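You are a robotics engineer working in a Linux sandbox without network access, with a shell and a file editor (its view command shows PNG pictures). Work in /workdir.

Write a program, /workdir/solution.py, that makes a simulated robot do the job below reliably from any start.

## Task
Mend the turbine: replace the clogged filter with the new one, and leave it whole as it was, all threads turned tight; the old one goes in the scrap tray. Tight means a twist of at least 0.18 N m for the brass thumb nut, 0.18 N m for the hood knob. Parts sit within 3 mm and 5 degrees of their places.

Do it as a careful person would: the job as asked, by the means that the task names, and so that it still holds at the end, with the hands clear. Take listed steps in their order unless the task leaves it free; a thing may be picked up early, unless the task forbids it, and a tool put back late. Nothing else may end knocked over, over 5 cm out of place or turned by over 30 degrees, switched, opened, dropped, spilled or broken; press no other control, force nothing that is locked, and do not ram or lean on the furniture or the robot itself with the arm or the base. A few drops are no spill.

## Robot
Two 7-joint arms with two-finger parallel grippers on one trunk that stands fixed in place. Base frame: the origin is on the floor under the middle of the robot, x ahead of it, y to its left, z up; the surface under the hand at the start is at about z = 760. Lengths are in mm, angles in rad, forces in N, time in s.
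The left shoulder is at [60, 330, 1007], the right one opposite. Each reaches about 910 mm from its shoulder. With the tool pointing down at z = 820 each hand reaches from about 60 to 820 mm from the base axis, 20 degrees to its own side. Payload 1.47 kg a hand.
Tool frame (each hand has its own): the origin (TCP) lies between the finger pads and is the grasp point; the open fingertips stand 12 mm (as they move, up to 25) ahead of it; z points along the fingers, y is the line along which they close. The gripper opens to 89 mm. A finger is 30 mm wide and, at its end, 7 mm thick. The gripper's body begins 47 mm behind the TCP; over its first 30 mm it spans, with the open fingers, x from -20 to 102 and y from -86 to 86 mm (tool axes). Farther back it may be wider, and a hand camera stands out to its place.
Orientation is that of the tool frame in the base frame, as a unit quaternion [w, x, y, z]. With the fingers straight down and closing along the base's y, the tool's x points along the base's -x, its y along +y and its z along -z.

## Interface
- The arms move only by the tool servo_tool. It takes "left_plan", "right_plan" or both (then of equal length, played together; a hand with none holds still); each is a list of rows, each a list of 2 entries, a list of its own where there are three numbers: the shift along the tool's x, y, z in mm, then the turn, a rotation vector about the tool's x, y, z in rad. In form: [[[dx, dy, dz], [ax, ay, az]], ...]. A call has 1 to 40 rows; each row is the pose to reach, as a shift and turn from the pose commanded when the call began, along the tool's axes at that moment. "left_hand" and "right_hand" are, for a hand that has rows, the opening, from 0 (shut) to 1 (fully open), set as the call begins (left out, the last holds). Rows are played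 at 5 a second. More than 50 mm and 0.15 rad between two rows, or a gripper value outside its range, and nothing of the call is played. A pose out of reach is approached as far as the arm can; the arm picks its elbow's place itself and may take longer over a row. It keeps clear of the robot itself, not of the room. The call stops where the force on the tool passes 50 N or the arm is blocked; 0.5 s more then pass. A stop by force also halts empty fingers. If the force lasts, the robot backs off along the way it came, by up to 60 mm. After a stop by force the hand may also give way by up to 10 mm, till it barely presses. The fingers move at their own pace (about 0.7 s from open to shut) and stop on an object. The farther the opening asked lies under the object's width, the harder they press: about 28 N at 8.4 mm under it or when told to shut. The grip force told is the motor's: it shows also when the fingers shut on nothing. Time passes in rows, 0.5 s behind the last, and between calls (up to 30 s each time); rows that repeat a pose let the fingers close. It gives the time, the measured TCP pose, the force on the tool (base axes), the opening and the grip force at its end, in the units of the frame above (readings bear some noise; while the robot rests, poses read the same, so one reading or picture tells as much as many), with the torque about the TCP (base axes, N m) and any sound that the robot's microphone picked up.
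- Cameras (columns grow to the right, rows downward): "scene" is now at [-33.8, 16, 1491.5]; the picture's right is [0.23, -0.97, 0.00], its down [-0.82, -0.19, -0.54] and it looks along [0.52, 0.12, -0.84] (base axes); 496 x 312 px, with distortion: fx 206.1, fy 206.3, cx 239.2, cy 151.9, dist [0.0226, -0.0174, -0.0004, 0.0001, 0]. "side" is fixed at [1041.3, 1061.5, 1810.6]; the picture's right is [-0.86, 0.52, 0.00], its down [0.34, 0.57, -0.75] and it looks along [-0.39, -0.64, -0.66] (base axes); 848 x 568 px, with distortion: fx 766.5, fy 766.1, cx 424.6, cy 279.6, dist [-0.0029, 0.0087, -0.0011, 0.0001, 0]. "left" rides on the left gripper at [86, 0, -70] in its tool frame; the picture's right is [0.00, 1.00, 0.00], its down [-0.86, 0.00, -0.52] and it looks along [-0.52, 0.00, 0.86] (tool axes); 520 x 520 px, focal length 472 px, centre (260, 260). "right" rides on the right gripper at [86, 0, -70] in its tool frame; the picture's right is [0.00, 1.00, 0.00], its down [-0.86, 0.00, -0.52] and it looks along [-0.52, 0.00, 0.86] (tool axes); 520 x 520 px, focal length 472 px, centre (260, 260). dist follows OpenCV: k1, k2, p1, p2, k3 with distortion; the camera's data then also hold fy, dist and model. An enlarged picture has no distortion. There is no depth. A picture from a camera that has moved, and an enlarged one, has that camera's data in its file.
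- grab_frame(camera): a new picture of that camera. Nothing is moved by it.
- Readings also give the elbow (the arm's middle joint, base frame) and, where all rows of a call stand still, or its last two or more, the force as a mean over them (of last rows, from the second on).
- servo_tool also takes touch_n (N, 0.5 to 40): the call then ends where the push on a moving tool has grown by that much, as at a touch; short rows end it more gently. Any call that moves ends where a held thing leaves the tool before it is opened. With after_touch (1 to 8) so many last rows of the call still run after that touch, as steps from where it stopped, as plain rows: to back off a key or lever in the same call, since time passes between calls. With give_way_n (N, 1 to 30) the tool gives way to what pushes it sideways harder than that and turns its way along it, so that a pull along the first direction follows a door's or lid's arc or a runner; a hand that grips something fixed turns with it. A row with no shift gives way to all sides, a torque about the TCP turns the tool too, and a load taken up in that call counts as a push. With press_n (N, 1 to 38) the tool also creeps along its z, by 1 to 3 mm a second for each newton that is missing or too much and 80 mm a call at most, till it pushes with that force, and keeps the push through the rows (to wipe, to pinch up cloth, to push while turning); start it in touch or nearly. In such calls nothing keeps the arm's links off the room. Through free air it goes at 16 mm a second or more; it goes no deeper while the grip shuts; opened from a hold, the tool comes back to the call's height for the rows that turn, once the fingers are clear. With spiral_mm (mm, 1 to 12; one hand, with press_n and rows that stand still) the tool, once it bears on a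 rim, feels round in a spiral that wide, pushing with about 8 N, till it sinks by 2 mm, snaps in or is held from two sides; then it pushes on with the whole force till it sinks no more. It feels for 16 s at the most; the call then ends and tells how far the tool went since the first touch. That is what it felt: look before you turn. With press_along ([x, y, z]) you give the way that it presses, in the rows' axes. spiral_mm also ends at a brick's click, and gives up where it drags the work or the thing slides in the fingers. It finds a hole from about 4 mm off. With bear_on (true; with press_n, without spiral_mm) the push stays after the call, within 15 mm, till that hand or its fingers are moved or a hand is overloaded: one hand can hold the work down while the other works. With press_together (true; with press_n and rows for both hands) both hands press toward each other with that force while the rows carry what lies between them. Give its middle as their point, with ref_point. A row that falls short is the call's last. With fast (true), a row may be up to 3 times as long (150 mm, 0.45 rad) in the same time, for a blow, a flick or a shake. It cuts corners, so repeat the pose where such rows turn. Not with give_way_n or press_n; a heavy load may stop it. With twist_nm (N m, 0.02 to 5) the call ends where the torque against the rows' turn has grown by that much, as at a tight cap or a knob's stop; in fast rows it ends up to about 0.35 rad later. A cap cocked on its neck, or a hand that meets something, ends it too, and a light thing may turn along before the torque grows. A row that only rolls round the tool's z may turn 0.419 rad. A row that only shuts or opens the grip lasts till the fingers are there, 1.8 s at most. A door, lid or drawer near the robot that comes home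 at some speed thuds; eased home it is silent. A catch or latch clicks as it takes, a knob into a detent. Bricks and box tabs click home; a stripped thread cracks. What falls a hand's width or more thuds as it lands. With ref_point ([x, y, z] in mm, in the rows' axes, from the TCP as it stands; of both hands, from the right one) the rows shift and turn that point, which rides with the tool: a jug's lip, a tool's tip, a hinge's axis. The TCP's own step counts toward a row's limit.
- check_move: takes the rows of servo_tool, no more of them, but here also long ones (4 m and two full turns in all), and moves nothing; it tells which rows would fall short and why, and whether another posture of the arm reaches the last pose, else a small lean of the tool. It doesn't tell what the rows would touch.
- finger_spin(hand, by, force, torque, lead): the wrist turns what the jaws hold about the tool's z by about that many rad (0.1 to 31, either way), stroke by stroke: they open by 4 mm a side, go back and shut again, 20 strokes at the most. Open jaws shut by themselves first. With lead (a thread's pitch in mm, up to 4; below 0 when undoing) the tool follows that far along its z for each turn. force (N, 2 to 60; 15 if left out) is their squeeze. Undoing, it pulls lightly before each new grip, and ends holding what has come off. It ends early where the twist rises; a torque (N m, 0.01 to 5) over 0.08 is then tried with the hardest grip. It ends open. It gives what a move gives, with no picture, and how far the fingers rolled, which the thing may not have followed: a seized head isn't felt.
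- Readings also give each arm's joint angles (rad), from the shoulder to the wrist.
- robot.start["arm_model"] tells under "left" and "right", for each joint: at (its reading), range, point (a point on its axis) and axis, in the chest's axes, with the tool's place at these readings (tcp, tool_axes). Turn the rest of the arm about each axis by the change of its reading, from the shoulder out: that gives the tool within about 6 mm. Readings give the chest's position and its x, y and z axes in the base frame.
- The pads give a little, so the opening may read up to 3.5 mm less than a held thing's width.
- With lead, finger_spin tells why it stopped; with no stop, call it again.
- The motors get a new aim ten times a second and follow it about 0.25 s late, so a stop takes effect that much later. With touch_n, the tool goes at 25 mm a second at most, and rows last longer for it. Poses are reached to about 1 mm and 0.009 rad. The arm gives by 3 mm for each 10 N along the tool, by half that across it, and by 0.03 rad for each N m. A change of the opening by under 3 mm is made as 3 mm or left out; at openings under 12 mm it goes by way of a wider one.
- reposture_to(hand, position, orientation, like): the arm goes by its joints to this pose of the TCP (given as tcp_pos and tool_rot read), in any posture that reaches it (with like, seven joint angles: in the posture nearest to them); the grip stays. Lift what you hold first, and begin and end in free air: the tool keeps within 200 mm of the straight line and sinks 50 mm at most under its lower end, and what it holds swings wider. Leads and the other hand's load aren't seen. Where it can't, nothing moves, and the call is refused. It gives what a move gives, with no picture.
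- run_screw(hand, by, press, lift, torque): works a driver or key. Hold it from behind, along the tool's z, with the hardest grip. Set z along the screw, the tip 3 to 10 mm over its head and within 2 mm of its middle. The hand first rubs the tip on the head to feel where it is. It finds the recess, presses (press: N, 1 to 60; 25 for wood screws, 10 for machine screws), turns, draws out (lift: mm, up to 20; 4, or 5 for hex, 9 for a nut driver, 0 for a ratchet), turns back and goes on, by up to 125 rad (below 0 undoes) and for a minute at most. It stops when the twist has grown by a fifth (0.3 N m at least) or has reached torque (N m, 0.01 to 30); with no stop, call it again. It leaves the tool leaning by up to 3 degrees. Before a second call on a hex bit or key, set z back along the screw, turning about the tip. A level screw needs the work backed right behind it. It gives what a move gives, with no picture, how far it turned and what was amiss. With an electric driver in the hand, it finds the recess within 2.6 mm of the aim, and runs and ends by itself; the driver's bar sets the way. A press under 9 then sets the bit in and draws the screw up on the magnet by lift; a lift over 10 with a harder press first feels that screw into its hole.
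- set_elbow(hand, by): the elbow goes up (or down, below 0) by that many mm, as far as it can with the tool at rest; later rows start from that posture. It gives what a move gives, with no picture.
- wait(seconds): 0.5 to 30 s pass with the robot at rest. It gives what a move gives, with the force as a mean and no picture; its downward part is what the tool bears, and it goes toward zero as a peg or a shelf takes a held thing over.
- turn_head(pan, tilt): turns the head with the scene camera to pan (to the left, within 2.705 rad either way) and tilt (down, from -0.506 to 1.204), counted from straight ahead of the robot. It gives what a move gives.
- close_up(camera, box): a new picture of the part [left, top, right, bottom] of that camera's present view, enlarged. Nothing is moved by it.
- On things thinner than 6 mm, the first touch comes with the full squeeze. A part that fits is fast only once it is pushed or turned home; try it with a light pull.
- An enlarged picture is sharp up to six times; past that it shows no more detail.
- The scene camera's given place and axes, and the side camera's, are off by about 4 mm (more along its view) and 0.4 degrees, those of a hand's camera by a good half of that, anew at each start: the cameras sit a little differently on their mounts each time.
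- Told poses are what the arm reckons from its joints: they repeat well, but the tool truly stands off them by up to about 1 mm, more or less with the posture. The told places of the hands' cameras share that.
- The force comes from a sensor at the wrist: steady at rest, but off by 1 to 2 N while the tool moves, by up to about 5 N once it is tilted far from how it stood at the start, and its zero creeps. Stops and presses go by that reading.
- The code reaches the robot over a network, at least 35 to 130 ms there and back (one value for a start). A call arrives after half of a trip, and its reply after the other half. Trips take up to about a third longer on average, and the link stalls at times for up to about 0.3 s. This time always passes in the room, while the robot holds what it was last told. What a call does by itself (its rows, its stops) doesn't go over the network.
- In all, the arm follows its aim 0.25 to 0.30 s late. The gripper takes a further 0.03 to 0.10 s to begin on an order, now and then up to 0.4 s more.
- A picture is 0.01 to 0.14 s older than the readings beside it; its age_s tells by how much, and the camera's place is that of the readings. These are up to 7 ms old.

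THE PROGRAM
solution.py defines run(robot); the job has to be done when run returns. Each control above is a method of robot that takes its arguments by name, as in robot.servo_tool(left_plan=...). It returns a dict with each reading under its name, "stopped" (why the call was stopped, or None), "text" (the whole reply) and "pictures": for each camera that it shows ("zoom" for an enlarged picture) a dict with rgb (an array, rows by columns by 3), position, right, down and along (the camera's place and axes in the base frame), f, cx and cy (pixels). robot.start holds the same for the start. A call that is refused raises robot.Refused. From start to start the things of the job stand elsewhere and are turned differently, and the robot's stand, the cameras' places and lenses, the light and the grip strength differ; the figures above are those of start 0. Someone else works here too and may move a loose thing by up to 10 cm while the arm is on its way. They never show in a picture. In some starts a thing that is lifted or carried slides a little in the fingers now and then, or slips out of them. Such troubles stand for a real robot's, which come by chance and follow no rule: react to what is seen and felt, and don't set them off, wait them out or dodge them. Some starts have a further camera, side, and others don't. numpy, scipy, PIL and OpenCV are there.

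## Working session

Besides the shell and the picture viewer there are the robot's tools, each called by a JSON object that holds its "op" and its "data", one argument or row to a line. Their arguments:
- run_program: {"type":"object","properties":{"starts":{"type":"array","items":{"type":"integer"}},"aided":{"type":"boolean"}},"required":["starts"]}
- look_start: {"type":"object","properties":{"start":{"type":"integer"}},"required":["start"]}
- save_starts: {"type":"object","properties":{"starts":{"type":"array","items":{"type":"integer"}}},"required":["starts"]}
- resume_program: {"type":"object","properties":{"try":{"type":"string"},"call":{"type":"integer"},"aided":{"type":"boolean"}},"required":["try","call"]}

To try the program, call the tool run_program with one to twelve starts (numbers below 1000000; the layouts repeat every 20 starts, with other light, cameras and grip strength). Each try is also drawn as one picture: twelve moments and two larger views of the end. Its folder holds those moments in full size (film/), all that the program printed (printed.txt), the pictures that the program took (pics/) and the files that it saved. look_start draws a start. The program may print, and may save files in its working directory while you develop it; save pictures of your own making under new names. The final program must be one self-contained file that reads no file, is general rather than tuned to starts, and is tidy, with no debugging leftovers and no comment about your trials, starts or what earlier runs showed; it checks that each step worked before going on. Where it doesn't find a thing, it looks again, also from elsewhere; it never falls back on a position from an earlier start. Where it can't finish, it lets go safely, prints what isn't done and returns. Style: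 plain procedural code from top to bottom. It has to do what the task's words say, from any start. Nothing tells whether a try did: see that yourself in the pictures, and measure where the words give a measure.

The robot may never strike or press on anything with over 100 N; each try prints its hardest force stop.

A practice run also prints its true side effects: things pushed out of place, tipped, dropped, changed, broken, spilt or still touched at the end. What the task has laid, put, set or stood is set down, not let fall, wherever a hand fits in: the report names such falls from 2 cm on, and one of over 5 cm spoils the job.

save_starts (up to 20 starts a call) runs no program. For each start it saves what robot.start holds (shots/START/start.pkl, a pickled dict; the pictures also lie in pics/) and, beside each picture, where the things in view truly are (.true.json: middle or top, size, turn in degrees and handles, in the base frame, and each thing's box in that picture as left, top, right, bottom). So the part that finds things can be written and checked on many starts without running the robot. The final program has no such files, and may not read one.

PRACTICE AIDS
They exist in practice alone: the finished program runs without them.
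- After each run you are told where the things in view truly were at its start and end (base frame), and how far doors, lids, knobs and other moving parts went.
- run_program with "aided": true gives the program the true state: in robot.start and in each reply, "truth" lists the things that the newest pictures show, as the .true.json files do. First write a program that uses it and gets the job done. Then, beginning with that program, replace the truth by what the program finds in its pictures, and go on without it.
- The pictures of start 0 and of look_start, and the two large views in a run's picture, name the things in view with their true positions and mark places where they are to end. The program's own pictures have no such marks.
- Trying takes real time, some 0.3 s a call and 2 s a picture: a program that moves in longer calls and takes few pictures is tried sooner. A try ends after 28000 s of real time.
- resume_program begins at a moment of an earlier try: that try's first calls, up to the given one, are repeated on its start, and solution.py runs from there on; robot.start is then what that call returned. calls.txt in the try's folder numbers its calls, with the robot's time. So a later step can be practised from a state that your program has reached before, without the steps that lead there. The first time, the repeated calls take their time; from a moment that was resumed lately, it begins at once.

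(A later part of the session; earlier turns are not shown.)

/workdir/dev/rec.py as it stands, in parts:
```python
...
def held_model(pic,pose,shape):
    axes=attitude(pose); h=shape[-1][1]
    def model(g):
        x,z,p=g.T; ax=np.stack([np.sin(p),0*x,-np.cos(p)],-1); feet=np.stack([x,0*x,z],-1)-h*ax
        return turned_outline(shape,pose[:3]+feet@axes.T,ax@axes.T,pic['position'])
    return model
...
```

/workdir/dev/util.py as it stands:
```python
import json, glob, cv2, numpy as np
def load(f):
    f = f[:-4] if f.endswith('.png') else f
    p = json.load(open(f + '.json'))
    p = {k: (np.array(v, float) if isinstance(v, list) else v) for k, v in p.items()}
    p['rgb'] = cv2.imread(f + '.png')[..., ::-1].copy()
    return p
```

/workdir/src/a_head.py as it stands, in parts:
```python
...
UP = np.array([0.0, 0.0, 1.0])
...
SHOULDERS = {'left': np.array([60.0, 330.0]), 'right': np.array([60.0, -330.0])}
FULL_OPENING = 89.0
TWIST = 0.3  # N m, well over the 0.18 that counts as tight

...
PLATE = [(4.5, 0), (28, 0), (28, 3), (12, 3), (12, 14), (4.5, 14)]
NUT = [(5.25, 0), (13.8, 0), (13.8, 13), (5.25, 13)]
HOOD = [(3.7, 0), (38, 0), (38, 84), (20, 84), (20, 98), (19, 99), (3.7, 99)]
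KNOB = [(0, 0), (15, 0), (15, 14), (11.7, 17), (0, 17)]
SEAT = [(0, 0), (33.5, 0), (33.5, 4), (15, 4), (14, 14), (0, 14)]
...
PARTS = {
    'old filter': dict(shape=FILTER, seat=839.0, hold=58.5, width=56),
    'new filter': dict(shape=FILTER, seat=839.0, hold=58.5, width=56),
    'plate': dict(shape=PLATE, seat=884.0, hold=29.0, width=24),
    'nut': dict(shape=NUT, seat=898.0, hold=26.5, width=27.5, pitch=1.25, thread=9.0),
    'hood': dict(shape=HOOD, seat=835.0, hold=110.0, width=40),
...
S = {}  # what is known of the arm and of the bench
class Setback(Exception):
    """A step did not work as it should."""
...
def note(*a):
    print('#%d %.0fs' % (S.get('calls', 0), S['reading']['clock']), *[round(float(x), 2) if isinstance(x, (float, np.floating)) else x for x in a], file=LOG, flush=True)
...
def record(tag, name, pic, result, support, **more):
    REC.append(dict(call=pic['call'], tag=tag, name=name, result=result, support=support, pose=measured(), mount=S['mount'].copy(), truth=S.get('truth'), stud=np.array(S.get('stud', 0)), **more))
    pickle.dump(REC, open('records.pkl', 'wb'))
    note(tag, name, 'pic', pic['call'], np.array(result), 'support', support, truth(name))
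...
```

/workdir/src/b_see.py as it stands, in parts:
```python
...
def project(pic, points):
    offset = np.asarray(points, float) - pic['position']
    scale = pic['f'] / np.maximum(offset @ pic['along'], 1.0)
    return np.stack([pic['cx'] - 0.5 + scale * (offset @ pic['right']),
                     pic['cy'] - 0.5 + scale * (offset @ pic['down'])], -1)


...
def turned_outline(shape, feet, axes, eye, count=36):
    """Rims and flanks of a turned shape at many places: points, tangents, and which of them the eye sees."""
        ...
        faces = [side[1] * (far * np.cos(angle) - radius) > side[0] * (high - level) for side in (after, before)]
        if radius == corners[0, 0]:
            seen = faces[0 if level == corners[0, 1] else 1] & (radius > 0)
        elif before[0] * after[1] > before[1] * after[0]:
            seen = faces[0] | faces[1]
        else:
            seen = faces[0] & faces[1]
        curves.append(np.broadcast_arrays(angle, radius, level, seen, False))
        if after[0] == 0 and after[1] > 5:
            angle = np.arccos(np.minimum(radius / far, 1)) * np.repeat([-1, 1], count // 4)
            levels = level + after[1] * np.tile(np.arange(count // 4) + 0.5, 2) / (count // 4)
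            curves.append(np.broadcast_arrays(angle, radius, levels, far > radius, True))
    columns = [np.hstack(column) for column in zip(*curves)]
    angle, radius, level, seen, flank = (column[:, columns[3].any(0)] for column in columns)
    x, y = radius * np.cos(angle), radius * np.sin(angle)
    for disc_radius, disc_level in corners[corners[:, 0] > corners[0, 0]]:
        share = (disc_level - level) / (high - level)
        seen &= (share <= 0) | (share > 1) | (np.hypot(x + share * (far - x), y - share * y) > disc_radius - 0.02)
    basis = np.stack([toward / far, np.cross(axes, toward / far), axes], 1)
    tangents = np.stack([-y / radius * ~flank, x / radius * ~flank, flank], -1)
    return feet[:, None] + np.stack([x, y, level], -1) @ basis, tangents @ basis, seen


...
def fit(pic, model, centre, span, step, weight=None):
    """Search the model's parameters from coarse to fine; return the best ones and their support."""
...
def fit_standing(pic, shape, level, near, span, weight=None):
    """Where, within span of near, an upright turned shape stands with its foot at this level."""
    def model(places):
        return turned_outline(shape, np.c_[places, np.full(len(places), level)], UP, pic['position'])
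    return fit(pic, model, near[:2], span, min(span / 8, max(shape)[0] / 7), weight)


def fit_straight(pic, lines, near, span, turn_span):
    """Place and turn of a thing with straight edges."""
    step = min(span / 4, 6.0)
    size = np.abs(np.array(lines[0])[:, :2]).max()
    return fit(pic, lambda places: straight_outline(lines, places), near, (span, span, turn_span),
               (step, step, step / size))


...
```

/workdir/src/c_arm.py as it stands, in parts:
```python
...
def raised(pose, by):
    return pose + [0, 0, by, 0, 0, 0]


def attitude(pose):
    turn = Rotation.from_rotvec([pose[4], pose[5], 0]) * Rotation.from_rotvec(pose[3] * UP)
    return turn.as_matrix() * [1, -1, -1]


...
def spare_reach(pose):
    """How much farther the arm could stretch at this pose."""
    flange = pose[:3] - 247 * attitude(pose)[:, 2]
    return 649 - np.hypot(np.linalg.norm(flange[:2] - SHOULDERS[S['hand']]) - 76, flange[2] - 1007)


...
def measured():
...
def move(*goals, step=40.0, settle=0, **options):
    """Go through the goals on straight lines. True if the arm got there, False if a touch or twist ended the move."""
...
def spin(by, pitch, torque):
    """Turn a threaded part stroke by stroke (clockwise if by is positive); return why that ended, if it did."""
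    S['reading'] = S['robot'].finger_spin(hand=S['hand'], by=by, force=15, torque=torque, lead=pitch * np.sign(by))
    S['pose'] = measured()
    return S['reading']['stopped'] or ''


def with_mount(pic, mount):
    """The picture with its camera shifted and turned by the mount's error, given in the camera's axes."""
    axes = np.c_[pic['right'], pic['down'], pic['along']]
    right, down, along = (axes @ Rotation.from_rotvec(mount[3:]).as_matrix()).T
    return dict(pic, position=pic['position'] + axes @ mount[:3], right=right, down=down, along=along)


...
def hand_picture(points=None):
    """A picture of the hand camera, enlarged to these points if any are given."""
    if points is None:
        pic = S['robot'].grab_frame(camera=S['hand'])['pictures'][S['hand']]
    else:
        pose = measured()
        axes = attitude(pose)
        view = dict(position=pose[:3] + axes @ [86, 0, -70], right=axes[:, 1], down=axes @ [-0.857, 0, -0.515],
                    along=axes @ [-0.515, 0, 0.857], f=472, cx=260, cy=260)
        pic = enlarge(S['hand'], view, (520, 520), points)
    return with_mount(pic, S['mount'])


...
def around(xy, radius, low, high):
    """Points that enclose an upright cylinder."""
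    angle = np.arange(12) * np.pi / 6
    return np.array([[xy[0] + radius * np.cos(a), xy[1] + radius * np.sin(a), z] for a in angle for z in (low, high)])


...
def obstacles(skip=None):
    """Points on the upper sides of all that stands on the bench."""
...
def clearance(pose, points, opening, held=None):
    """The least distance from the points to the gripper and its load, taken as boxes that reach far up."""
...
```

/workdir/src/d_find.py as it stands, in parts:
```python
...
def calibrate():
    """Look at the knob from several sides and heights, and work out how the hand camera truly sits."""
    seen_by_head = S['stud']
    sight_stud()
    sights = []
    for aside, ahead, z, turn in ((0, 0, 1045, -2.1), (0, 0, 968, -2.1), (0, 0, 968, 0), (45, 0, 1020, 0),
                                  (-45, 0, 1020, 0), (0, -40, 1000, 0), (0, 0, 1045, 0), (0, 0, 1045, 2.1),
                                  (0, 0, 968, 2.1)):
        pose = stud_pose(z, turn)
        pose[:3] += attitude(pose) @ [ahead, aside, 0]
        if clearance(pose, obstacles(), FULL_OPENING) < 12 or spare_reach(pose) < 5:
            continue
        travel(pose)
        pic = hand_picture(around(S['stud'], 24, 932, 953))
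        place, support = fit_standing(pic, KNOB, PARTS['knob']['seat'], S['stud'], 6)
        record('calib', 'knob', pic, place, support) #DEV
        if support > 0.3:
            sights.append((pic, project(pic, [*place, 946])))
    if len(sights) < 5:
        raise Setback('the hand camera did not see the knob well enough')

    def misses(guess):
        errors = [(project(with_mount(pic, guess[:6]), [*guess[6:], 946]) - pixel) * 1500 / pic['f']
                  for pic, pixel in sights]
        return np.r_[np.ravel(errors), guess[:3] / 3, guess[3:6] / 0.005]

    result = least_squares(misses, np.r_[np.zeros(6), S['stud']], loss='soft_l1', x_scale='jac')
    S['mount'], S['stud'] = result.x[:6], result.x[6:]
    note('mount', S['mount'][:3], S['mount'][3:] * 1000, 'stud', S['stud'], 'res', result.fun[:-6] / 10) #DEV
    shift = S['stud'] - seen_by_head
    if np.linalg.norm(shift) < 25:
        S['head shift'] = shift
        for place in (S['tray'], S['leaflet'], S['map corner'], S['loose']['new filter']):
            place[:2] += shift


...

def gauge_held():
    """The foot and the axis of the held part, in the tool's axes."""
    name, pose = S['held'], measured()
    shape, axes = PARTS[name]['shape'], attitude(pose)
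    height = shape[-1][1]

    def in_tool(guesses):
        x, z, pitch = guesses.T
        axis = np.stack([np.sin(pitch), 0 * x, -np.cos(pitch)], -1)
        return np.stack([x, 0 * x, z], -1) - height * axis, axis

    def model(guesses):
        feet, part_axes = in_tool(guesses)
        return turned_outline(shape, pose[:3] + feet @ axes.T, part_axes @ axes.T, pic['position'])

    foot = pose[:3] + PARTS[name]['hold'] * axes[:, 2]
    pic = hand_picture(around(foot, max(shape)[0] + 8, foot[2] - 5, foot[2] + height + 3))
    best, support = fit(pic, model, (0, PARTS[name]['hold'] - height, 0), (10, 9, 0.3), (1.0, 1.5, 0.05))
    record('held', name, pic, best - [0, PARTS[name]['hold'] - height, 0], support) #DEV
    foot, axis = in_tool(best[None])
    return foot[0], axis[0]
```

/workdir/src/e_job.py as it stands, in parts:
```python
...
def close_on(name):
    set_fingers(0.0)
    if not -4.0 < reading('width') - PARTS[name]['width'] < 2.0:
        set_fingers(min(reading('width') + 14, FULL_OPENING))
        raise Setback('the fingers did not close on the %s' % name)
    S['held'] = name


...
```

```bash
cd /workdir; cat src/e_job.py; cat dev/rec.py; cat dev/tune2.py; ls runs | tail -20
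```

```text
# ---------------------------------------------------------------- handling parts

def close_on(name):
    set_fingers(0.0)
    if not -4.0 < reading('width') - PARTS[name]['width'] < 2.0:
        set_fingers(min(reading('width') + 14, FULL_OPENING))
        raise Setback('the fingers did not close on the %s' % name)
    S['held'] = name


def let_go():
    width = PARTS[S['held']]['width']
    S['held'] = None
    set_fingers(width + 14)
    move(raised(S['pose'], 25.0), step=10.0)


def pose_for(foot, bearing, grip):
    """The pose that puts a part, held as gauged, upright with its foot at this place."""
    foot_in_tool, axis_in_tool = grip
    lean = -np.arcsin(axis_in_tool[0])
    pose = np.r_[foot, bearing, -lean * np.sin(bearing), lean * np.cos(bearing)]
    pose[:3] -= attitude(pose) @ foot_in_tool
    return pose


def parking_spot(name):
    """A place on bare table, clear of other things and within easy reach."""
    radius = max(PARTS[name]['shape'])[0]
    spots = grid([*S['tray'][:2], TABLE], (250, 500, 0), 10.0)
    spots = spots[bare_radius(spots[:, :2]) > radius + 12]
    room = bare_radius(spots[:, :2]) - radius
    for other, foot in S['loose'].items():
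        room = np.minimum(room, np.linalg.norm((spots - foot)[:, :2], axis=1) - radius - max(PARTS[other]['shape'])[0] - 15)
    stretch = np.linalg.norm(spots[:, :2] - SHOULDERS[S['hand']], axis=1)
    merit = np.minimum(room, 60) - 0.1 * np.linalg.norm(spots[:, :2] - S['stud'], axis=1) - 0.3 * np.maximum(stretch - 600, 0)
    for spot in spots[np.argsort(-merit)][:200:2]:
        if grip_pose(name, spot)[1] > 15:
            return spot
    raise Setback('there is no free place for the %s' % name)


def set_down(foot):
    """Stand the held part at this place, feeling for the surface."""
    name = S['held']
    pose = grip_pose(name, foot)[0]
    travel(raised(pose, 35.0))
    pose = pose_for(foot, pose[3], gauge_held())
    move(raised(pose, 8.0), step=15.0)
    if not feel_down(pose[2] - 6, step=1.5) or S['pose'][2] > pose[2] + 4:
        raise Setback('the %s did not come to stand' % name)
    note('set down', name, foot, 'dz', S['pose'][2] - pose[2]) #DEV
    S['loose'][name] = foot
    let_go()


def pick_up(name):
    """Take a part that stands on the bench."""
    part = PARTS[name]
    for _ in range(4):
        foot = S['loose'][name]
        pose, room = grip_pose(name, foot, (0.0, 0.15, -0.15, 0.3, -0.3))
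        note('grip pose', name, pose, 'room', room) #DEV
        set_fingers(FULL_OPENING if room > 24 else part['width'] + 14)
        travel(raised(pose, 110.0))
        found = sight_loose(name, foot, 125)
        if found is None:
            raise Setback('the %s is not where it stood' % name)
        S['loose'][name] = found
        if np.linalg.norm(found - foot) > 6:
            continue
        pose[:3] += found - foot
        set_fingers(part['width'] + 14)
        move(raised(pose, 22.0), step=25.0, settle=1)
        foot = sight_loose(name, found, 8, close=True)
        if foot is None:
            continue
        pose[:3] += foot - found
        move(raised(pose, 16.0))
        if feel_down(pose[2], force=4.0) and S['pose'][2] > pose[2] + 2:
            move(raised(pose, 22.0))
            continue
        close_on(name)
        del S['loose'][name]
        return move(raised(S['pose'], 30.0), step=10.0)
    raise Setback('the %s could not be taken up' % name)


def take_off(name):
    """Take the top part off the stud, unscrewing it if it has a thread."""
    part = PARTS[name]
    sight_stud()
    set_fingers(part['width'] + 14)
    pose = stud_pose(part['seat'] + part['hold'], -np.pi / 2 if 'pitch' in part else 0.0)
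    move(raised(pose, max(20.0, STUD_TIP + 35 - pose[2])))
    move(raised(pose, 16.0), step=15.0)
    if feel_down(pose[2], force=4.0) and S['pose'][2] > pose[2] + 2:
        raise Setback('the fingers met something beside the %s' % name)
    close_on(name)
    gauge_held() #DEV
    if 'pitch' in part:
        S['held'] = None
        if not any('come off' in spin(-31, part['pitch'], 0.45) for _ in range(6)):
            raise Setback('the %s does not come off its thread' % name)
        close_on(name)
    S['stack'].pop()
    if not move(raised(S['pose'], STUD_TIP + 12 + part['hold'] - S['pose'][2]), step=4.0, touch_n=8.0):
        raise Setback('the %s does not lift off the stud' % name)


def put_on(name):
    """Lower the held part over the stud, down to its seat or to the start of its thread."""
    part = PARTS[name]
    turn = 2.4 if 'pitch' in part else 0.0
    travel(stud_pose(STUD_TIP + 14 + part['hold'], turn))
    grip = gauge_held()
    pic = hand_picture(); record('case', 'case', pic, *fit_straight(pic, CASE_EDGES, [*S['stud'], S['case turn']], 8, 0.1)) #DEV
    rest = part['seat'] + part.get('thread', 0.0)
    pose = pose_for([*S['stud'], rest], heading(S['stud']) + turn, grip)
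    move(raised(pose, STUD_TIP + 4 - rest), step=4.0, settle=1)
    note('aligned', name, (measured() - pose)[[0, 1, 4, 5]] * [1, 1, 100, 100]) #DEV
    for _ in range(3):
        touched = feel_down(pose[2] - 4)
        note('touch', name, touched, 'dz', S['pose'][2] - pose[2], (measured() - pose)[:2]) #DEV
        if not touched:
            raise Setback('the %s met no seat' % name)
        if S['pose'][2] < pose[2] + 2.0:
            return
        move(S['pose'], press_n=8.0, spiral_mm=3.0)
        move(raised(S['pose'], 1.5))
    raise Setback('the %s does not go down the stud' % name)


def screw_tight(name):
    """Start the held part on its thread, and turn it until the twist is reached."""
    part = PARTS[name]
    move(S['pose'] - [0, 0, 0, 4.8, 0, 0], press_n=4.0, twist_nm=0.25)
    low = measured()[2]
    move(raised(S['pose'], 4.5), step=1.0, settle=2)
    note('pull', name, measured()[2] - low, reading('ft_force')) #DEV
    if measured()[2] > low + 3.8:
        raise Setback('the %s did not catch its thread' % name)
    move(raised(S['pose'], -3.5), step=1.0)
    S['held'] = None
    S['stack'].append(name)
    set_fingers(part['width'] + 12)
    move(stud_pose(part['seat'] + part['thread'] - part['pitch'] + part['hold'], np.pi / 2))
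    if not any('torque asked' in spin(31, part['pitch'], TWIST) for _ in range(6)):
        raise Setback('the %s does not get tight' % name)
    note('tight', name, 'dz', S['pose'][2] - part['seat'] - part['hold']) #DEV
    set_fingers(part['width'] + 14)
    move(raised(S['pose'], 25.0), step=10.0)


# ---------------------------------------------------------------- the job

def run(robot):
    robot = Spy(robot) #DEV
    S.update(robot=robot, reading=robot.start, held=None, mount=np.zeros(6), loose={},
             stack=['old filter', 'plate', 'nut', 'hood', 'knob'])
    S['head shift'] = np.zeros(2)
    try:
        for hand in SHOULDERS:
            use_hand(hand)
            park_hand()
        survey()
        stretch = {hand: np.linalg.norm(S['stud'] - shoulder) for hand, shoulder in SHOULDERS.items()}
        use_hand('right' if stretch['right'] < max(635, stretch['left']) else 'left')
        calibrate()
        for name in ('knob', 'hood', 'nut', 'plate'):
            take_off(name)
            set_down(parking_spot(name))
        take_off('old filter')
        travel(raised(grip_pose('old filter', np.r_[S['tray'][:2], TRAY_FLOOR])[0], 100.0)) #DEV
        pic = hand_picture(); record('tray', 'tray', pic, *fit_straight(pic, TRAY_EDGES, S['tray'], 12, 0.1)) #DEV
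        set_down(np.r_[S['tray'][:2], TRAY_FLOOR])
        for name in ('new filter', 'plate', 'nut', 'hood', 'knob'):
            sight_stud()
            pick_up(name)
            put_on(name)
            if 'pitch' in PARTS[name]:
                screw_tight(name)
            else:
                S['stack'].append(name)
                let_go()
        sight_stud()
        park_hand()
        print('done')
    except Setback as trouble:
        print('Not done:', trouble)
        note('SETBACK', trouble) #DEV
        S['held'] = None #DEV
        robot.wait(seconds=2); hand_picture(); [note(n, truth(n)) for n in PARTS] #DEV
        park_hand(); head_picture(around(S['stud'] - [0, 200], 350, TABLE, TABLE)); [note(n, truth(n)) for n in PARTS] #DEV
import sys, os, glob, pickle
sys.path.insert(0,'/workdir/dev')
cwd=os.getcwd(); os.chdir('/tmp')
from full import *
os.chdir(cwd)
from util import load
def files(run):
    calls=[int(l.split()[0]) for l in open(run+'/calls.txt') if l.split()[-1] in('grab_frame','close_up')]
    fs=sorted((f for f in glob.glob(run+'/pics/*.png') if not os.path.basename(f).startswith('000_')),key=lambda f:int(os.path.basename(f).split('_')[0]))
    return dict(zip(calls[len(calls)-len(fs):],fs))
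def records(run):
    F=files(run); R=pickle.load(open(run+'/records.pkl','rb'))
    for r in R: r['file']=F.get(r['call']); r['run']=run
    return R
def picture(r): return with_mount(load(r['file']),r['mount'])
def held_model(pic,pose,shape):
    axes=attitude(pose); h=shape[-1][1]
    def model(g):
        x,z,p=g.T; ax=np.stack([np.sin(p),0*x,-np.cos(p)],-1); feet=np.stack([x,0*x,z],-1)-h*ax
        return turned_outline(shape,pose[:3]+feet@axes.T,ax@axes.T,pic['position'])
    return model
def outline_of(r,pic):
    n=r['name']; P=PARTS.get(n,dict(shape=SEAT,seat=DECK)); shape=P['shape']; x=np.array(r['result'])
    if r['tag']=='held': return held_model(pic,r['pose'],shape)((x+[0,P['hold']-shape[-1][1],0])[None])
    if r['tag'] in('case','tray'): return straight_outline(CASE_EDGES if n=='case' else TRAY_EDGES,x[None])
    z=r.get('level',P['seat'])
    if r['tag']=='tip' and n!='knob': shape,z=STUD_END,STUD_TIP
    return turned_outline(shape,np.array([[*x[:2],z]]),UP,pic['position'])
def overlay(pic,outline,size=400,text=''):
    k=size/pic['rgb'].shape[0]
    im=cv2.resize(pic['rgb'],None,fx=k,fy=k,interpolation=cv2.INTER_AREA if k<1 else cv2.INTER_CUBIC)
    if outline is not None:
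        for u,v in (project(pic,outline[0][0][outline[2][0]])+.5)*k-.5: cv2.circle(im,(int(u*16),int(v*16)),18,(0,255,0),-1,cv2.LINE_AA,4)
    cv2.putText(im,text,(3,14),0,.45,(255,255,0),1,cv2.LINE_AA)
    return im[...,::-1]
def sheet(ims,cols=5,out='/workdir/v1.png'):
    rows=[np.hstack(ims[k:k+cols]) for k in range(0,len(ims),cols)]; W=max(r.shape[1] for r in rows)
    cv2.imwrite(out,np.vstack([np.pad(r,((0,0),(0,W-r.shape[1]),(0,0))) for r in rows]))
if __name__=='__main__':
    # rec.py size cols run:call,call ...
    ims=[]
    for a in sys.argv[3:]:
        run,cs=a.split(':'); run=glob.glob('/workdir/runs/'+run)[0]; F=files(run)
        R={r['call']:r for r in records(run)} if os.path.exists(run+'/records.pkl') else {}
        for c in map(int,cs.split(',')):
            if c in R:
                p=picture(R[c]); ims.append(overlay(p,outline_of(R[c],p),int(sys.argv[1]),'%s #%d %s %.2f'%(run.split('start')[1],c,R[c]['tag'],R[c]['support'])))
            else: ims.append(overlay(load(F[c]),None,int(sys.argv[1]),'%s #%d'%(run.split('start')[1],c)))
    sheet(ims,int(sys.argv[2]))
from rec import *
def correspond(pic,pts,tan,reach):
    uv=project(pic,pts); w=project(pic,pts+.2*tan)-uv; n=np.c_[-w[:,1],w[:,0]]; n/=np.linalg.norm(n,axis=1,keepdims=True)
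    if 'sm' not in pic: pic['sm']=cv2.GaussianBlur(pic['rgb'].astype(np.float32),(0,0),1.0)
    o=np.arange(-reach-1,reach+1.01,.25); prof=sample(pic['sm'],uv[:,None]+o[:,None]*n[:,None])
    g=np.linalg.norm(prof[:,4:]-prof[:,:-4],axis=2); o=o[2:-2]
    k=(g*np.exp(-.5*(o/reach*1.2)**2)).argmax(1); i=np.arange(len(k)); k=np.clip(k,1,len(o)-2)
    ok=(g[i,k]>=g[i,k-1])&(g[i,k]>=g[i,k+1])&(g[i,k]>2.5)&(uv>3).all(1)&(uv<517).all(1)
    return uv+o[k][:,None]*n,n,ok
def rims(shape,foot,eye):
    # visible rim points as (corner index, angle in base frame)
    pts,tan,seen=turned_outline(shape,foot[None],UP,eye,90); pts,tan=pts[0][seen[0]]-foot,tan[0][seen[0]]
    m=abs(tan[:,2])<.5; pts,tan=pts[m],tan[m]; C=np.array(shape,float)
    idx=np.hypot(np.hypot(*pts[:,:2].T)[:,None]-C[:,0],pts[:,2:]-C[:,1]).argmin(1)
    return idx,np.arctan2(pts[:,1],pts[:,0]),tan
def tune(items,make,p0,reaches=(.9,.6,.4,.3,.25,.25)):
    p=np.array(p0,float); feet=np.array([f for _,f,_ in items],float); f0=feet.copy(); free=np.array([z for *_,z in items])
    for i,(pic,f,z) in enumerate(items):
        feet[i],_=fit(pic,lambda g:turned_outline(make(p),g,UP,pic['position']),f,np.array([4,4,4*z]),.7)
    def P(q,foot,idx,a): C=np.array(make(q),float)[idx]; return foot+np.c_[C[:,0]*np.cos(a),C[:,0]*np.sin(a),C[:,1]]
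    for reach in reaches:
        data=[]
        for (pic,_,_),foot in zip(items,feet):
            idx,a,tan=rims(make(p),foot,pic['position']); k=pic['f']/np.linalg.norm(foot-pic['position'])
            t,n,ok=correspond(pic,P(p,foot,idx,a),tan,max(1.5,reach*k)); data.append((pic,idx[ok],a[ok],t[ok],n[ok],k))
        def res(x):
            q,F=x[:len(p)],x[len(p):].reshape(-1,3)
            return np.concatenate([((project(pic,P(q,F[i],idx,a))-t)*n).sum(1)/k for i,(pic,idx,a,t,n,k) in enumerate(data)]+[(F[:,2]-f0[:,2])*np.where(free,.02,.3),(q-p0)*.03])
        r=least_squares(res,np.r_[p,feet.ravel()],loss='soft_l1',f_scale=.05); p,feet=r.x[:len(p)],r.x[len(p):].reshape(-1,3)
    print(p,'med res',np.median(abs(r.fun)).round(3),'dz',(feet-f0)[:,2],flush=True)
    return p,feet,[overlay(pic,turned_outline(make(p),feet[i][None],UP,pic['position'],60),400) for i,(pic,_,_) in enumerate(items)]
def heldit(r): return (picture(r),r['pose'][:3]-PARTS[r['name']]['hold']*UP,1)
if __name__=='__main__':
    R=records('runs/016_start40')+records('runs/016_start44')
    it=[(picture(r),np.r_[r['result'],934],0) for r in R if r['name']=='knob' and r['tag'] in('calib','tip')]+[heldit(r) for r in R if r['name']=='knob' and r['tag']=='held']
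    p,feet,a=tune(it,lambda q:[(0,0),(q[0],0),(q[1],q[2]),(q[3],17),(0,17)],[14.3,14.1,14,10.75])
    it=[heldit(r) for r in R if r['name']=='nut' and r['tag']=='held']+[(picture(r),np.r_[r['result'],899],0) for r in R if r['name']=='nut' and r['tag'] in('top','tip')]
    p,feet,b=tune(it,lambda q:[(q[0],0),(q[3],0),(q[1],q[2]),(q[0],q[2])],[5.25,13.5,13,13.5])
    it=[heldit(r) for r in R if r['name']=='hood' and r['tag']=='held']+[(picture(r),np.r_[r['result'],835],0) for r in R if r['name']=='hood' and r['tag'] in('top','tip')]
    p,feet,c=tune(it,lambda q:[(q[0],0),(q[6],0),(q[1],q[2]),(q[3],q[2]+.01),(q[3],q[4]),(q[5],99),(q[0],99)],[3.7,37.1,84.2,19.8,96.8,18.9,37.5])
    sheet(a[:3]+a[-4:-2])
013_start46
013_start47
013_start48
013_start49
014_start50
014_start51
014_start52
014_start53
014_start54
014_start55
014_start56
014_start57
014_start58
014_start59
015_start40
015_start44
016_start40
016_start44
017_start40
018_start40
```

```bash
cd /workdir; python3 - <<'EOF'
import re
def sub(f,a,b):
    s=open(f).read(); assert s.count(a)==1,(f,a,s.count(a)); open(f,'w').write(s.replace(a,b))
A='src/a_head.py'
sub(A,"NUT = [(5.25, 0), (13.8, 0), (13.8, 13), (5.25, 13)]","NUT = [(5.25, 0), (13.55, 0), (13.55, 13), (5.25, 13)]")
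sub(A,"HOOD = [(3.7, 0), (38, 0), (38, 84), (20, 84), (20, 98), (19, 99), (3.7, 99)]","HOOD = [(3.65, 0), (37.4, 0), (37.1, 84.2), (19.85, 84.2), (19.85, 96.7), (19, 99), (3.65, 99)]")
sub(A,"KNOB = [(0, 0), (15, 0), (15, 14), (11.7, 17), (0, 17)]","KNOB = [(0, 0), (14.6, 0), (14.45, 13.9), (10.95, 17), (0, 17)]")
B='src/b_see.py'
sub(B,"""        if after[0] == 0 and after[1] > 5:
            angle = np.arccos(np.minimum(radius / far, 1)) * np.repeat([-1, 1], count // 4)
            levels = level + after[1] * np.tile(np.arange(count // 4) + 0.5, 2) / (count // 4)
            curves.append(np.broadcast_arrays(angle, radius, levels, far > radius, True))
""","""        if abs(after[0]) < 0.5 and after[1] > 5:
            angle = np.arccos(np.minimum(radius / far, 1)) * np.repeat([-1, 1], count // 4)
            along = np.tile(np.arange(count // 4) + 0.5, 2) / (count // 4)
            curves.append(np.broadcast_arrays(angle, radius + after[0] * along, level + after[1] * along,
                                              far > radius, True))
""")
sub(B,"> disc_radius - 0.02)","> disc_radius - 0.1)")
sub(B,"def fit_straight(",'''def fit_floating(pic, shape, near, span):
    """The foot of an upright turned shape, whose distance is told by its size."""
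    middle = near + shape[-1][1] / 2 * UP - pic['position']
    ray = middle / np.linalg.norm(middle)
    basis = np.array([pic['right'], np.cross(ray, pic['right']), ray])
    step = max(shape)[0] / 20
    best, support = fit(pic, lambda shifts: turned_outline(shape, near + shifts @ basis, UP, pic['position']),
                        np.zeros(3), (span, span, 8), (step, step, 4))
    return near + best @ basis, support


def fit_straight(''')
D='src/d_find.py'
sub(D,"""        if clearance(pose, obstacles(), FULL_OPENING) < 12 or spare_reach(pose) < 5:""","""        if clearance(pose, obstacles(), FULL_OPENING) < 12 or spare_reach(pose) < 5:""")
sub(D,"""    for aside, ahead, z, turn in ((0, 0, 1045, -2.1), (0, 0, 968, -2.1), (0, 0, 968, 0), (45, 0, 1020, 0),
                                  (-45, 0, 1020, 0), (0, -40, 1000, 0), (0, 0, 1045, 0), (0, 0, 1045, 2.1),
                                  (0, 0, 968, 2.1)):""","""    for aside, ahead, z, turn in ((0, 0, 1045, -2.1), (0, 0, 974, -2.1), (0, 0, 974, 0), (45, 0, 1020, 0),
                                  (-45, 0, 1020, 0), (0, -40, 1000, 0), (0, 0, 1045, 0), (0, 0, 1045, 2.1),
                                  (0, 0, 974, 2.1)):""")
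sub(D,"""        place, support = fit_standing(pic, KNOB, PARTS['knob']['seat'], S['stud'], 6)
        record('calib', 'knob', pic, place, support) #DEV
        if support > 0.3:
            sights.append((pic, project(pic, [*place, 946])))
""","""        foot, support = fit_floating(pic, KNOB, np.r_[S['stud'], PARTS['knob']['seat']], 6)
        record('calib', 'knob', pic, foot, support, level=foot[2]) #DEV
        if support > 0.3:
            sights.append((pic, (foot + 14 * UP - pic['position']) @ camera_axes(pic)))
""")
sub(D,"""        errors = [(project(with_mount(pic, guess[:6]), [*guess[6:], 946]) - pixel) * 1500 / pic['f']
                  for pic, pixel in sights]
        return np.r_[np.ravel(errors), guess[:3] / 3, guess[3:6] / 0.005]
""","""        errors = []
        for pic, seen in sights:
            view = with_mount(pic, guess[:6])
            due = ([*guess[6:], PARTS['knob']['seat'] + 14] - view['position']) @ camera_axes(view)
            errors += [*(due[:2] - seen[:2] * due[2] / seen[2]) / 0.15, (due[2] - seen[2]) / (0.004 * seen[2])]
        return np.r_[errors, guess[:3] / 3, guess[3:6] / 0.005]
""")
sub(D,"result.fun[:-6] / 10)","result.fun[:-6])")
C='src/c_arm.py'
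sub(C,"""def with_mount(pic, mount):""","""def camera_axes(pic):
    return np.c_[pic['right'], pic['down'], pic['along']]


def with_mount(pic, mount):""")
sub(C,"""    axes = np.c_[pic['right'], pic['down'], pic['along']]
    right""","""    axes = camera_axes(pic)
    right""")
s=open(D).read(); i=s.index('def gauge_held():')
s=s[:i]+'''def gauge_held():
    """The foot and the axis of the held part, in the tool's axes."""
    name, pose = S['held'], measured()
    shape, axes = PARTS[name]['shape'], attitude(pose)
    height = shape[-1][1]
    due = np.array([0, 0, PARTS[name]['hold'] - height])
    ray = (due - CAMERA) / np.linalg.norm(due - CAMERA)
    basis = np.array([[ray[2], 0, -ray[0]], [0, 1, 0], ray])

    def in_tool(guesses):
        pitch = guesses[:, 3]
        axis = np.stack([np.sin(pitch), 0 * pitch, -np.cos(pitch)], -1)
        return due + guesses[:, :3] @ basis - height * axis, axis

    def model(guesses):
        feet, part_axes = in_tool(guesses)
        return turned_outline(shape, pose[:3] + feet @ axes.T, part_axes @ axes.T, pic['position'])

    foot = pose[:3] + PARTS[name]['hold'] * axes[:, 2]
    pic = hand_picture(around(foot, max(shape)[0] + 8, foot[2] - 5, foot[2] + height + 3))
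    best, support = fit(pic, model, np.zeros(4), (10, 0.8, 12, 0.3), (0.8, 0.8, 3.0, 0.06))
    foot, axis = in_tool(best[None])
    record('held', name, pic, np.r_[best[:3] @ basis, best[3]], support, foot=pose[:3] + axes @ foot[0], axis=axes @ axis[0]) #DEV
    note('   centre', pose[:3] + axes @ (foot[0] + axis[0] * height / 2)) #DEV
    return foot[0], axis[0]
'''
open(D,'w').write(s)
sub(A,"FULL_OPENING = 89.0\n","CAMERA = np.array([86.0, 0.0, -70.0])  # in the tool's axes\nFULL_OPENING = 89.0\n")
sub(C,"axes @ [86, 0, -70]","axes @ CAMERA")
E='src/e_job.py'
sub(E,"""    if 'pitch' in part:
        S['held'] = None
        if not any('come off' in spin(-31, part['pitch'], 0.45) for _ in range(6)):
            raise Setback('the %s does not come off its thread' % name)
        close_on(name)
    S['stack'].pop()
""","""    if 'pitch' in part:
        unscrew(name)
    S['stack'].pop()
""")
sub(E,"def take_off(name):",'''def comes_up():
    """Pull lightly on the held part; True if it follows, else the pull is taken off again."""
    start = S['pose']
    if move(raised(start, 6.0), step=1.0, settle=1, touch_n=5.0):
        return True
    move(start)
    return False


def unscrew(name):
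    """Break the held part loose, run it up its thread, and end holding it free."""
    pitch = PARTS[name]['pitch']
    for _ in range(4):
        S['held'] = None
        spin(-3, pitch, 0.45)
        for _ in range(3):
            if spin(-31, pitch, 0.08):
                break
        close_on(name)
        if comes_up():
            return
    raise Setback('the %s does not come off its thread' % name)


def take_off(name):''')
R='dev/rec.py'
sub(R,"""    if r['tag']=='held': return held_model(pic,r['pose'],shape)((x+[0,P['hold']-shape[-1][1],0])[None])""","""    if r['tag']=='held': return turned_outline(shape,r['foot'][None],r['axis'],pic['position'])""")
EOF
dev/build.sh; grep -v "^   #" runs/016_start40/log.txt | head -60; cat runs/016_start40/calls.txt | tail -3
```

```text
835 solution.py
#9 14s survey [427.12  73.64] 0.57 0.02 tray [ 443.   -116.5     0.01] 0.73 leaflet [418.12 486.14   0.01] 0.74 filter [409.62 219.64] 0.66
#13 23s top knob pic 13 [423.96  70.07] support 0.64 TRUE [425.0, 70.0, 942.0] tilt 0 z [934.0, 951.0]
#15 25s tip knob pic 15 [424.08  70.01] support 0.31 TRUE [425.0, 70.0, 942.0] tilt 0 z [934.0, 951.0]
#17 30s calib knob pic 17 [424.13  68.42] support 0.35 TRUE [425.0, 70.0, 942.0] tilt 0 z [934.0, 951.0]
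#19 35s calib knob pic 19 [424.22  70.2 ] support 0.32 TRUE [425.0, 70.0, 942.0] tilt 0 z [934.0, 951.0]
#21 37s calib knob pic 21 [423.89  70.71] support 0.38 TRUE [425.0, 70.0, 942.0] tilt 0 z [934.0, 951.0]
#23 39s calib knob pic 23 [423.19  68.98] support 0.35 TRUE [425.0, 70.0, 942.0] tilt 0 z [934.0, 951.0]
#25 41s calib knob pic 25 [424.03  69.54] support 0.35 TRUE [425.0, 70.0, 942.0] tilt 0 z [934.0, 951.0]
#27 45s calib knob pic 27 [422.91  68.23] support 0.32 TRUE [425.0, 70.0, 942.0] tilt 0 z [934.0, 951.0]
#27 45s mount [ 0.44 -1.11 -1.14] [-9.49  0.7  -3.89] stud [423.68  68.88] res [-0.18 -0.08  0.37  0.44 -0.    0.88 -0.01 -0.23 -0.27  0.03  0.23 -0.07]
#30 51s top knob pic 30 [423.99  69.11] support 0.66 TRUE [425.0, 70.0, 942.0] tilt 0 z [934.0, 951.0]
#32 53s tip knob pic 32 [424.62  69.33] support 0.34 TRUE [425.0, 70.0, 942.0] tilt 0 z [934.0, 951.0]
#38 62s held knob pic 38 [ 8.94 -1.36  0.21] support 0.23 TRUE [425.0, 70.0, 942.0] tilt 0 z [934.0, 951.0]
#45 239s held knob pic 45 [-1.09  2.62 -0.03] support 0.36 TRUE [340.0, -241.0, 804.0] tilt 1 z [795.0, 812.0]
#47 243s set down knob [ 339.55 -241.26  760.  ] dz -1.89
#52 250s top hood pic 52 [424.28  70.  ] support 0.51 TRUE [425.0, 70.0, 884.0] tilt 0 z [835.0, 934.0]
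#54 252s tip hood pic 54 [424.69  70.18] support 0.57 TRUE [425.0, 70.0, 884.0] tilt 0 z [835.0, 934.0]
#60 259s held hood pic 60 [-0.75  2.44  0.01] support 0.4 TRUE [425.0, 70.0, 885.0] tilt 0 z [835.0, 934.0]
#63 270s held hood pic 63 [-2.38  3.75 -0.  ] support 0.34 TRUE [460.0, -291.0, 843.0] tilt 0 z [794.0, 893.0]
#65 274s set down hood [ 459.55 -291.26  760.  ] dz -3.44
#70 282s top nut pic 70 [423.31  69.34] support 0.64 TRUE [425.0, 70.0, 906.0] tilt 0 z [899.0, 912.0]
#72 284s tip nut pic 72 [424.57  70.09] support 0.56 TRUE [425.0, 70.0, 906.0] tilt 0 z [899.0, 912.0]
#78 293s held nut pic 78 [-0.94  3.38 -0.01] support 0.11 TRUE [425.0, 70.0, 906.0] tilt 0 z [899.0, 912.0]
#84 548s SETBACK the nut does not come off its thread
#86 548s old filter TRUE [425.0, 70.0, 861.0] tilt 0 z [839.0, 884.0]
#86 548s new filter TRUE [409.0, 217.0, 782.0] tilt 0 z [760.0, 805.0]
#86 548s plate TRUE [425.0, 70.0, 891.0] tilt 0 z [884.0, 898.0]
#86 548s nut TRUE [425.0, 70.0, 913.0] tilt 0 z [907.0, 920.0]
#86 548s hood TRUE [462.0, -291.0, 809.0] tilt 0 z [760.0, 859.0]
#86 548s knob TRUE [340.0, -241.0, 768.0] tilt 0 z [760.0, 777.0]
#88 556s old filter TRUE [425.0, 70.0, 861.0] tilt 0 z [839.0, 884.0]
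#88 556s new filter TRUE [409.0, 217.0, 782.0] tilt 0 z [760.0, 805.0]
#88 556s plate TRUE [425.0, 70.0, 891.0] tilt 0 z [884.0, 898.0]
#88 556s nut TRUE [425.0, 70.0, 913.0] tilt 0 z [907.0, 920.0]
#88 556s hood TRUE [462.0, -291.0, 809.0] tilt 0 z [760.0, 859.0]
#88 556s knob TRUE [340.0, -241.0, 768.0] tilt 0 z [760.0, 777.0]
86 551.2 s grab_frame
87 555.9 s servo_tool
88 556.0 s close_up
```

{"op": "run_program", "data": {
  "starts": [40,44],
  "aided": true
}}

```text
start 40: the program ran to its end; ended at 1156 s after 285 calls; force stops 0; side effects: none; picture: runs/019_start40/film.png
truly, at the start (base frame, mm): new filter middle [409.0, 217.0, 782.0], turned 162.0 degrees; filter hood middle [425.0, 70.0, 884.0], turned -90.0 degrees; hood knob middle [425.0, 70.0, 942.0], turned -90.0 degrees; scrap tray top [440.0, -120.0, 764.0], turned -90.0 degrees; rack pole middle [584.0, 268.0, 874.0], turned -152.0 degrees; spray turbine leaflet middle [419.0, 480.0, 893.0], turned -90.0 degrees; rack pole middle [598.0, 93.0, 874.0], turned 161.0 degrees; spray turbine middle [425.0, 77.0, 851.0], turned -90.0 degrees; scrap tray middle [440.0, -120.0, 772.0], turned -90.0 degrees
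truly, at the end (base frame, mm): new filter middle [425.0, 70.0, 861.0], turned -80.0 degrees; filter hood middle [425.0, 71.0, 884.0], turned -91.0 degrees; hood knob middle [425.0, 70.0, 942.0], turned -55.0 degrees; clogged filter middle [442.0, -119.0, 786.0], turned -87.0 degrees; scrap tray top [440.0, -120.0, 764.0], turned -90.0 degrees; spray turbine leaflet middle [419.0, 480.0, 893.0], turned -90.0 degrees
done

start 44: the program ran to its end; ended at 794 s after 193 calls; force stops 0; side effects: st plate is still touched; picture: runs/019_start44/film.png
truly, at the start (base frame, mm): new filter middle [452.0, 84.0, 782.0], turned -172.0 degrees; filter hood middle [575.0, 70.0, 884.0], turned -90.0 degrees; hood knob middle [575.0, 70.0, 942.0], turned -90.0 degrees; scrap tray top [590.0, -120.0, 764.0], turned -90.0 degrees; scrap tray middle [590.0, -120.0, 772.0], turned -90.0 degrees
truly, at the end (base frame, mm): new filter middle [575.0, 70.0, 861.0], turned 147.0 degrees; filter plate middle [269.0, 519.0, 1181.0], turned -28.0 degrees; filter hood middle [450.0, -130.0, 809.0], turned -113.0 degrees; brass thumb nut middle [431.0, 0.0, 766.0], turned 140.0 degrees; hood knob middle [460.0, -50.0, 768.0], turned 98.0 degrees; clogged filter middle [591.0, -122.0, 786.0], turned -119.0 degrees; scrap tray top [590.0, -120.0, 764.0], turned -90.0 degrees
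Not done: the plate met no seat
```

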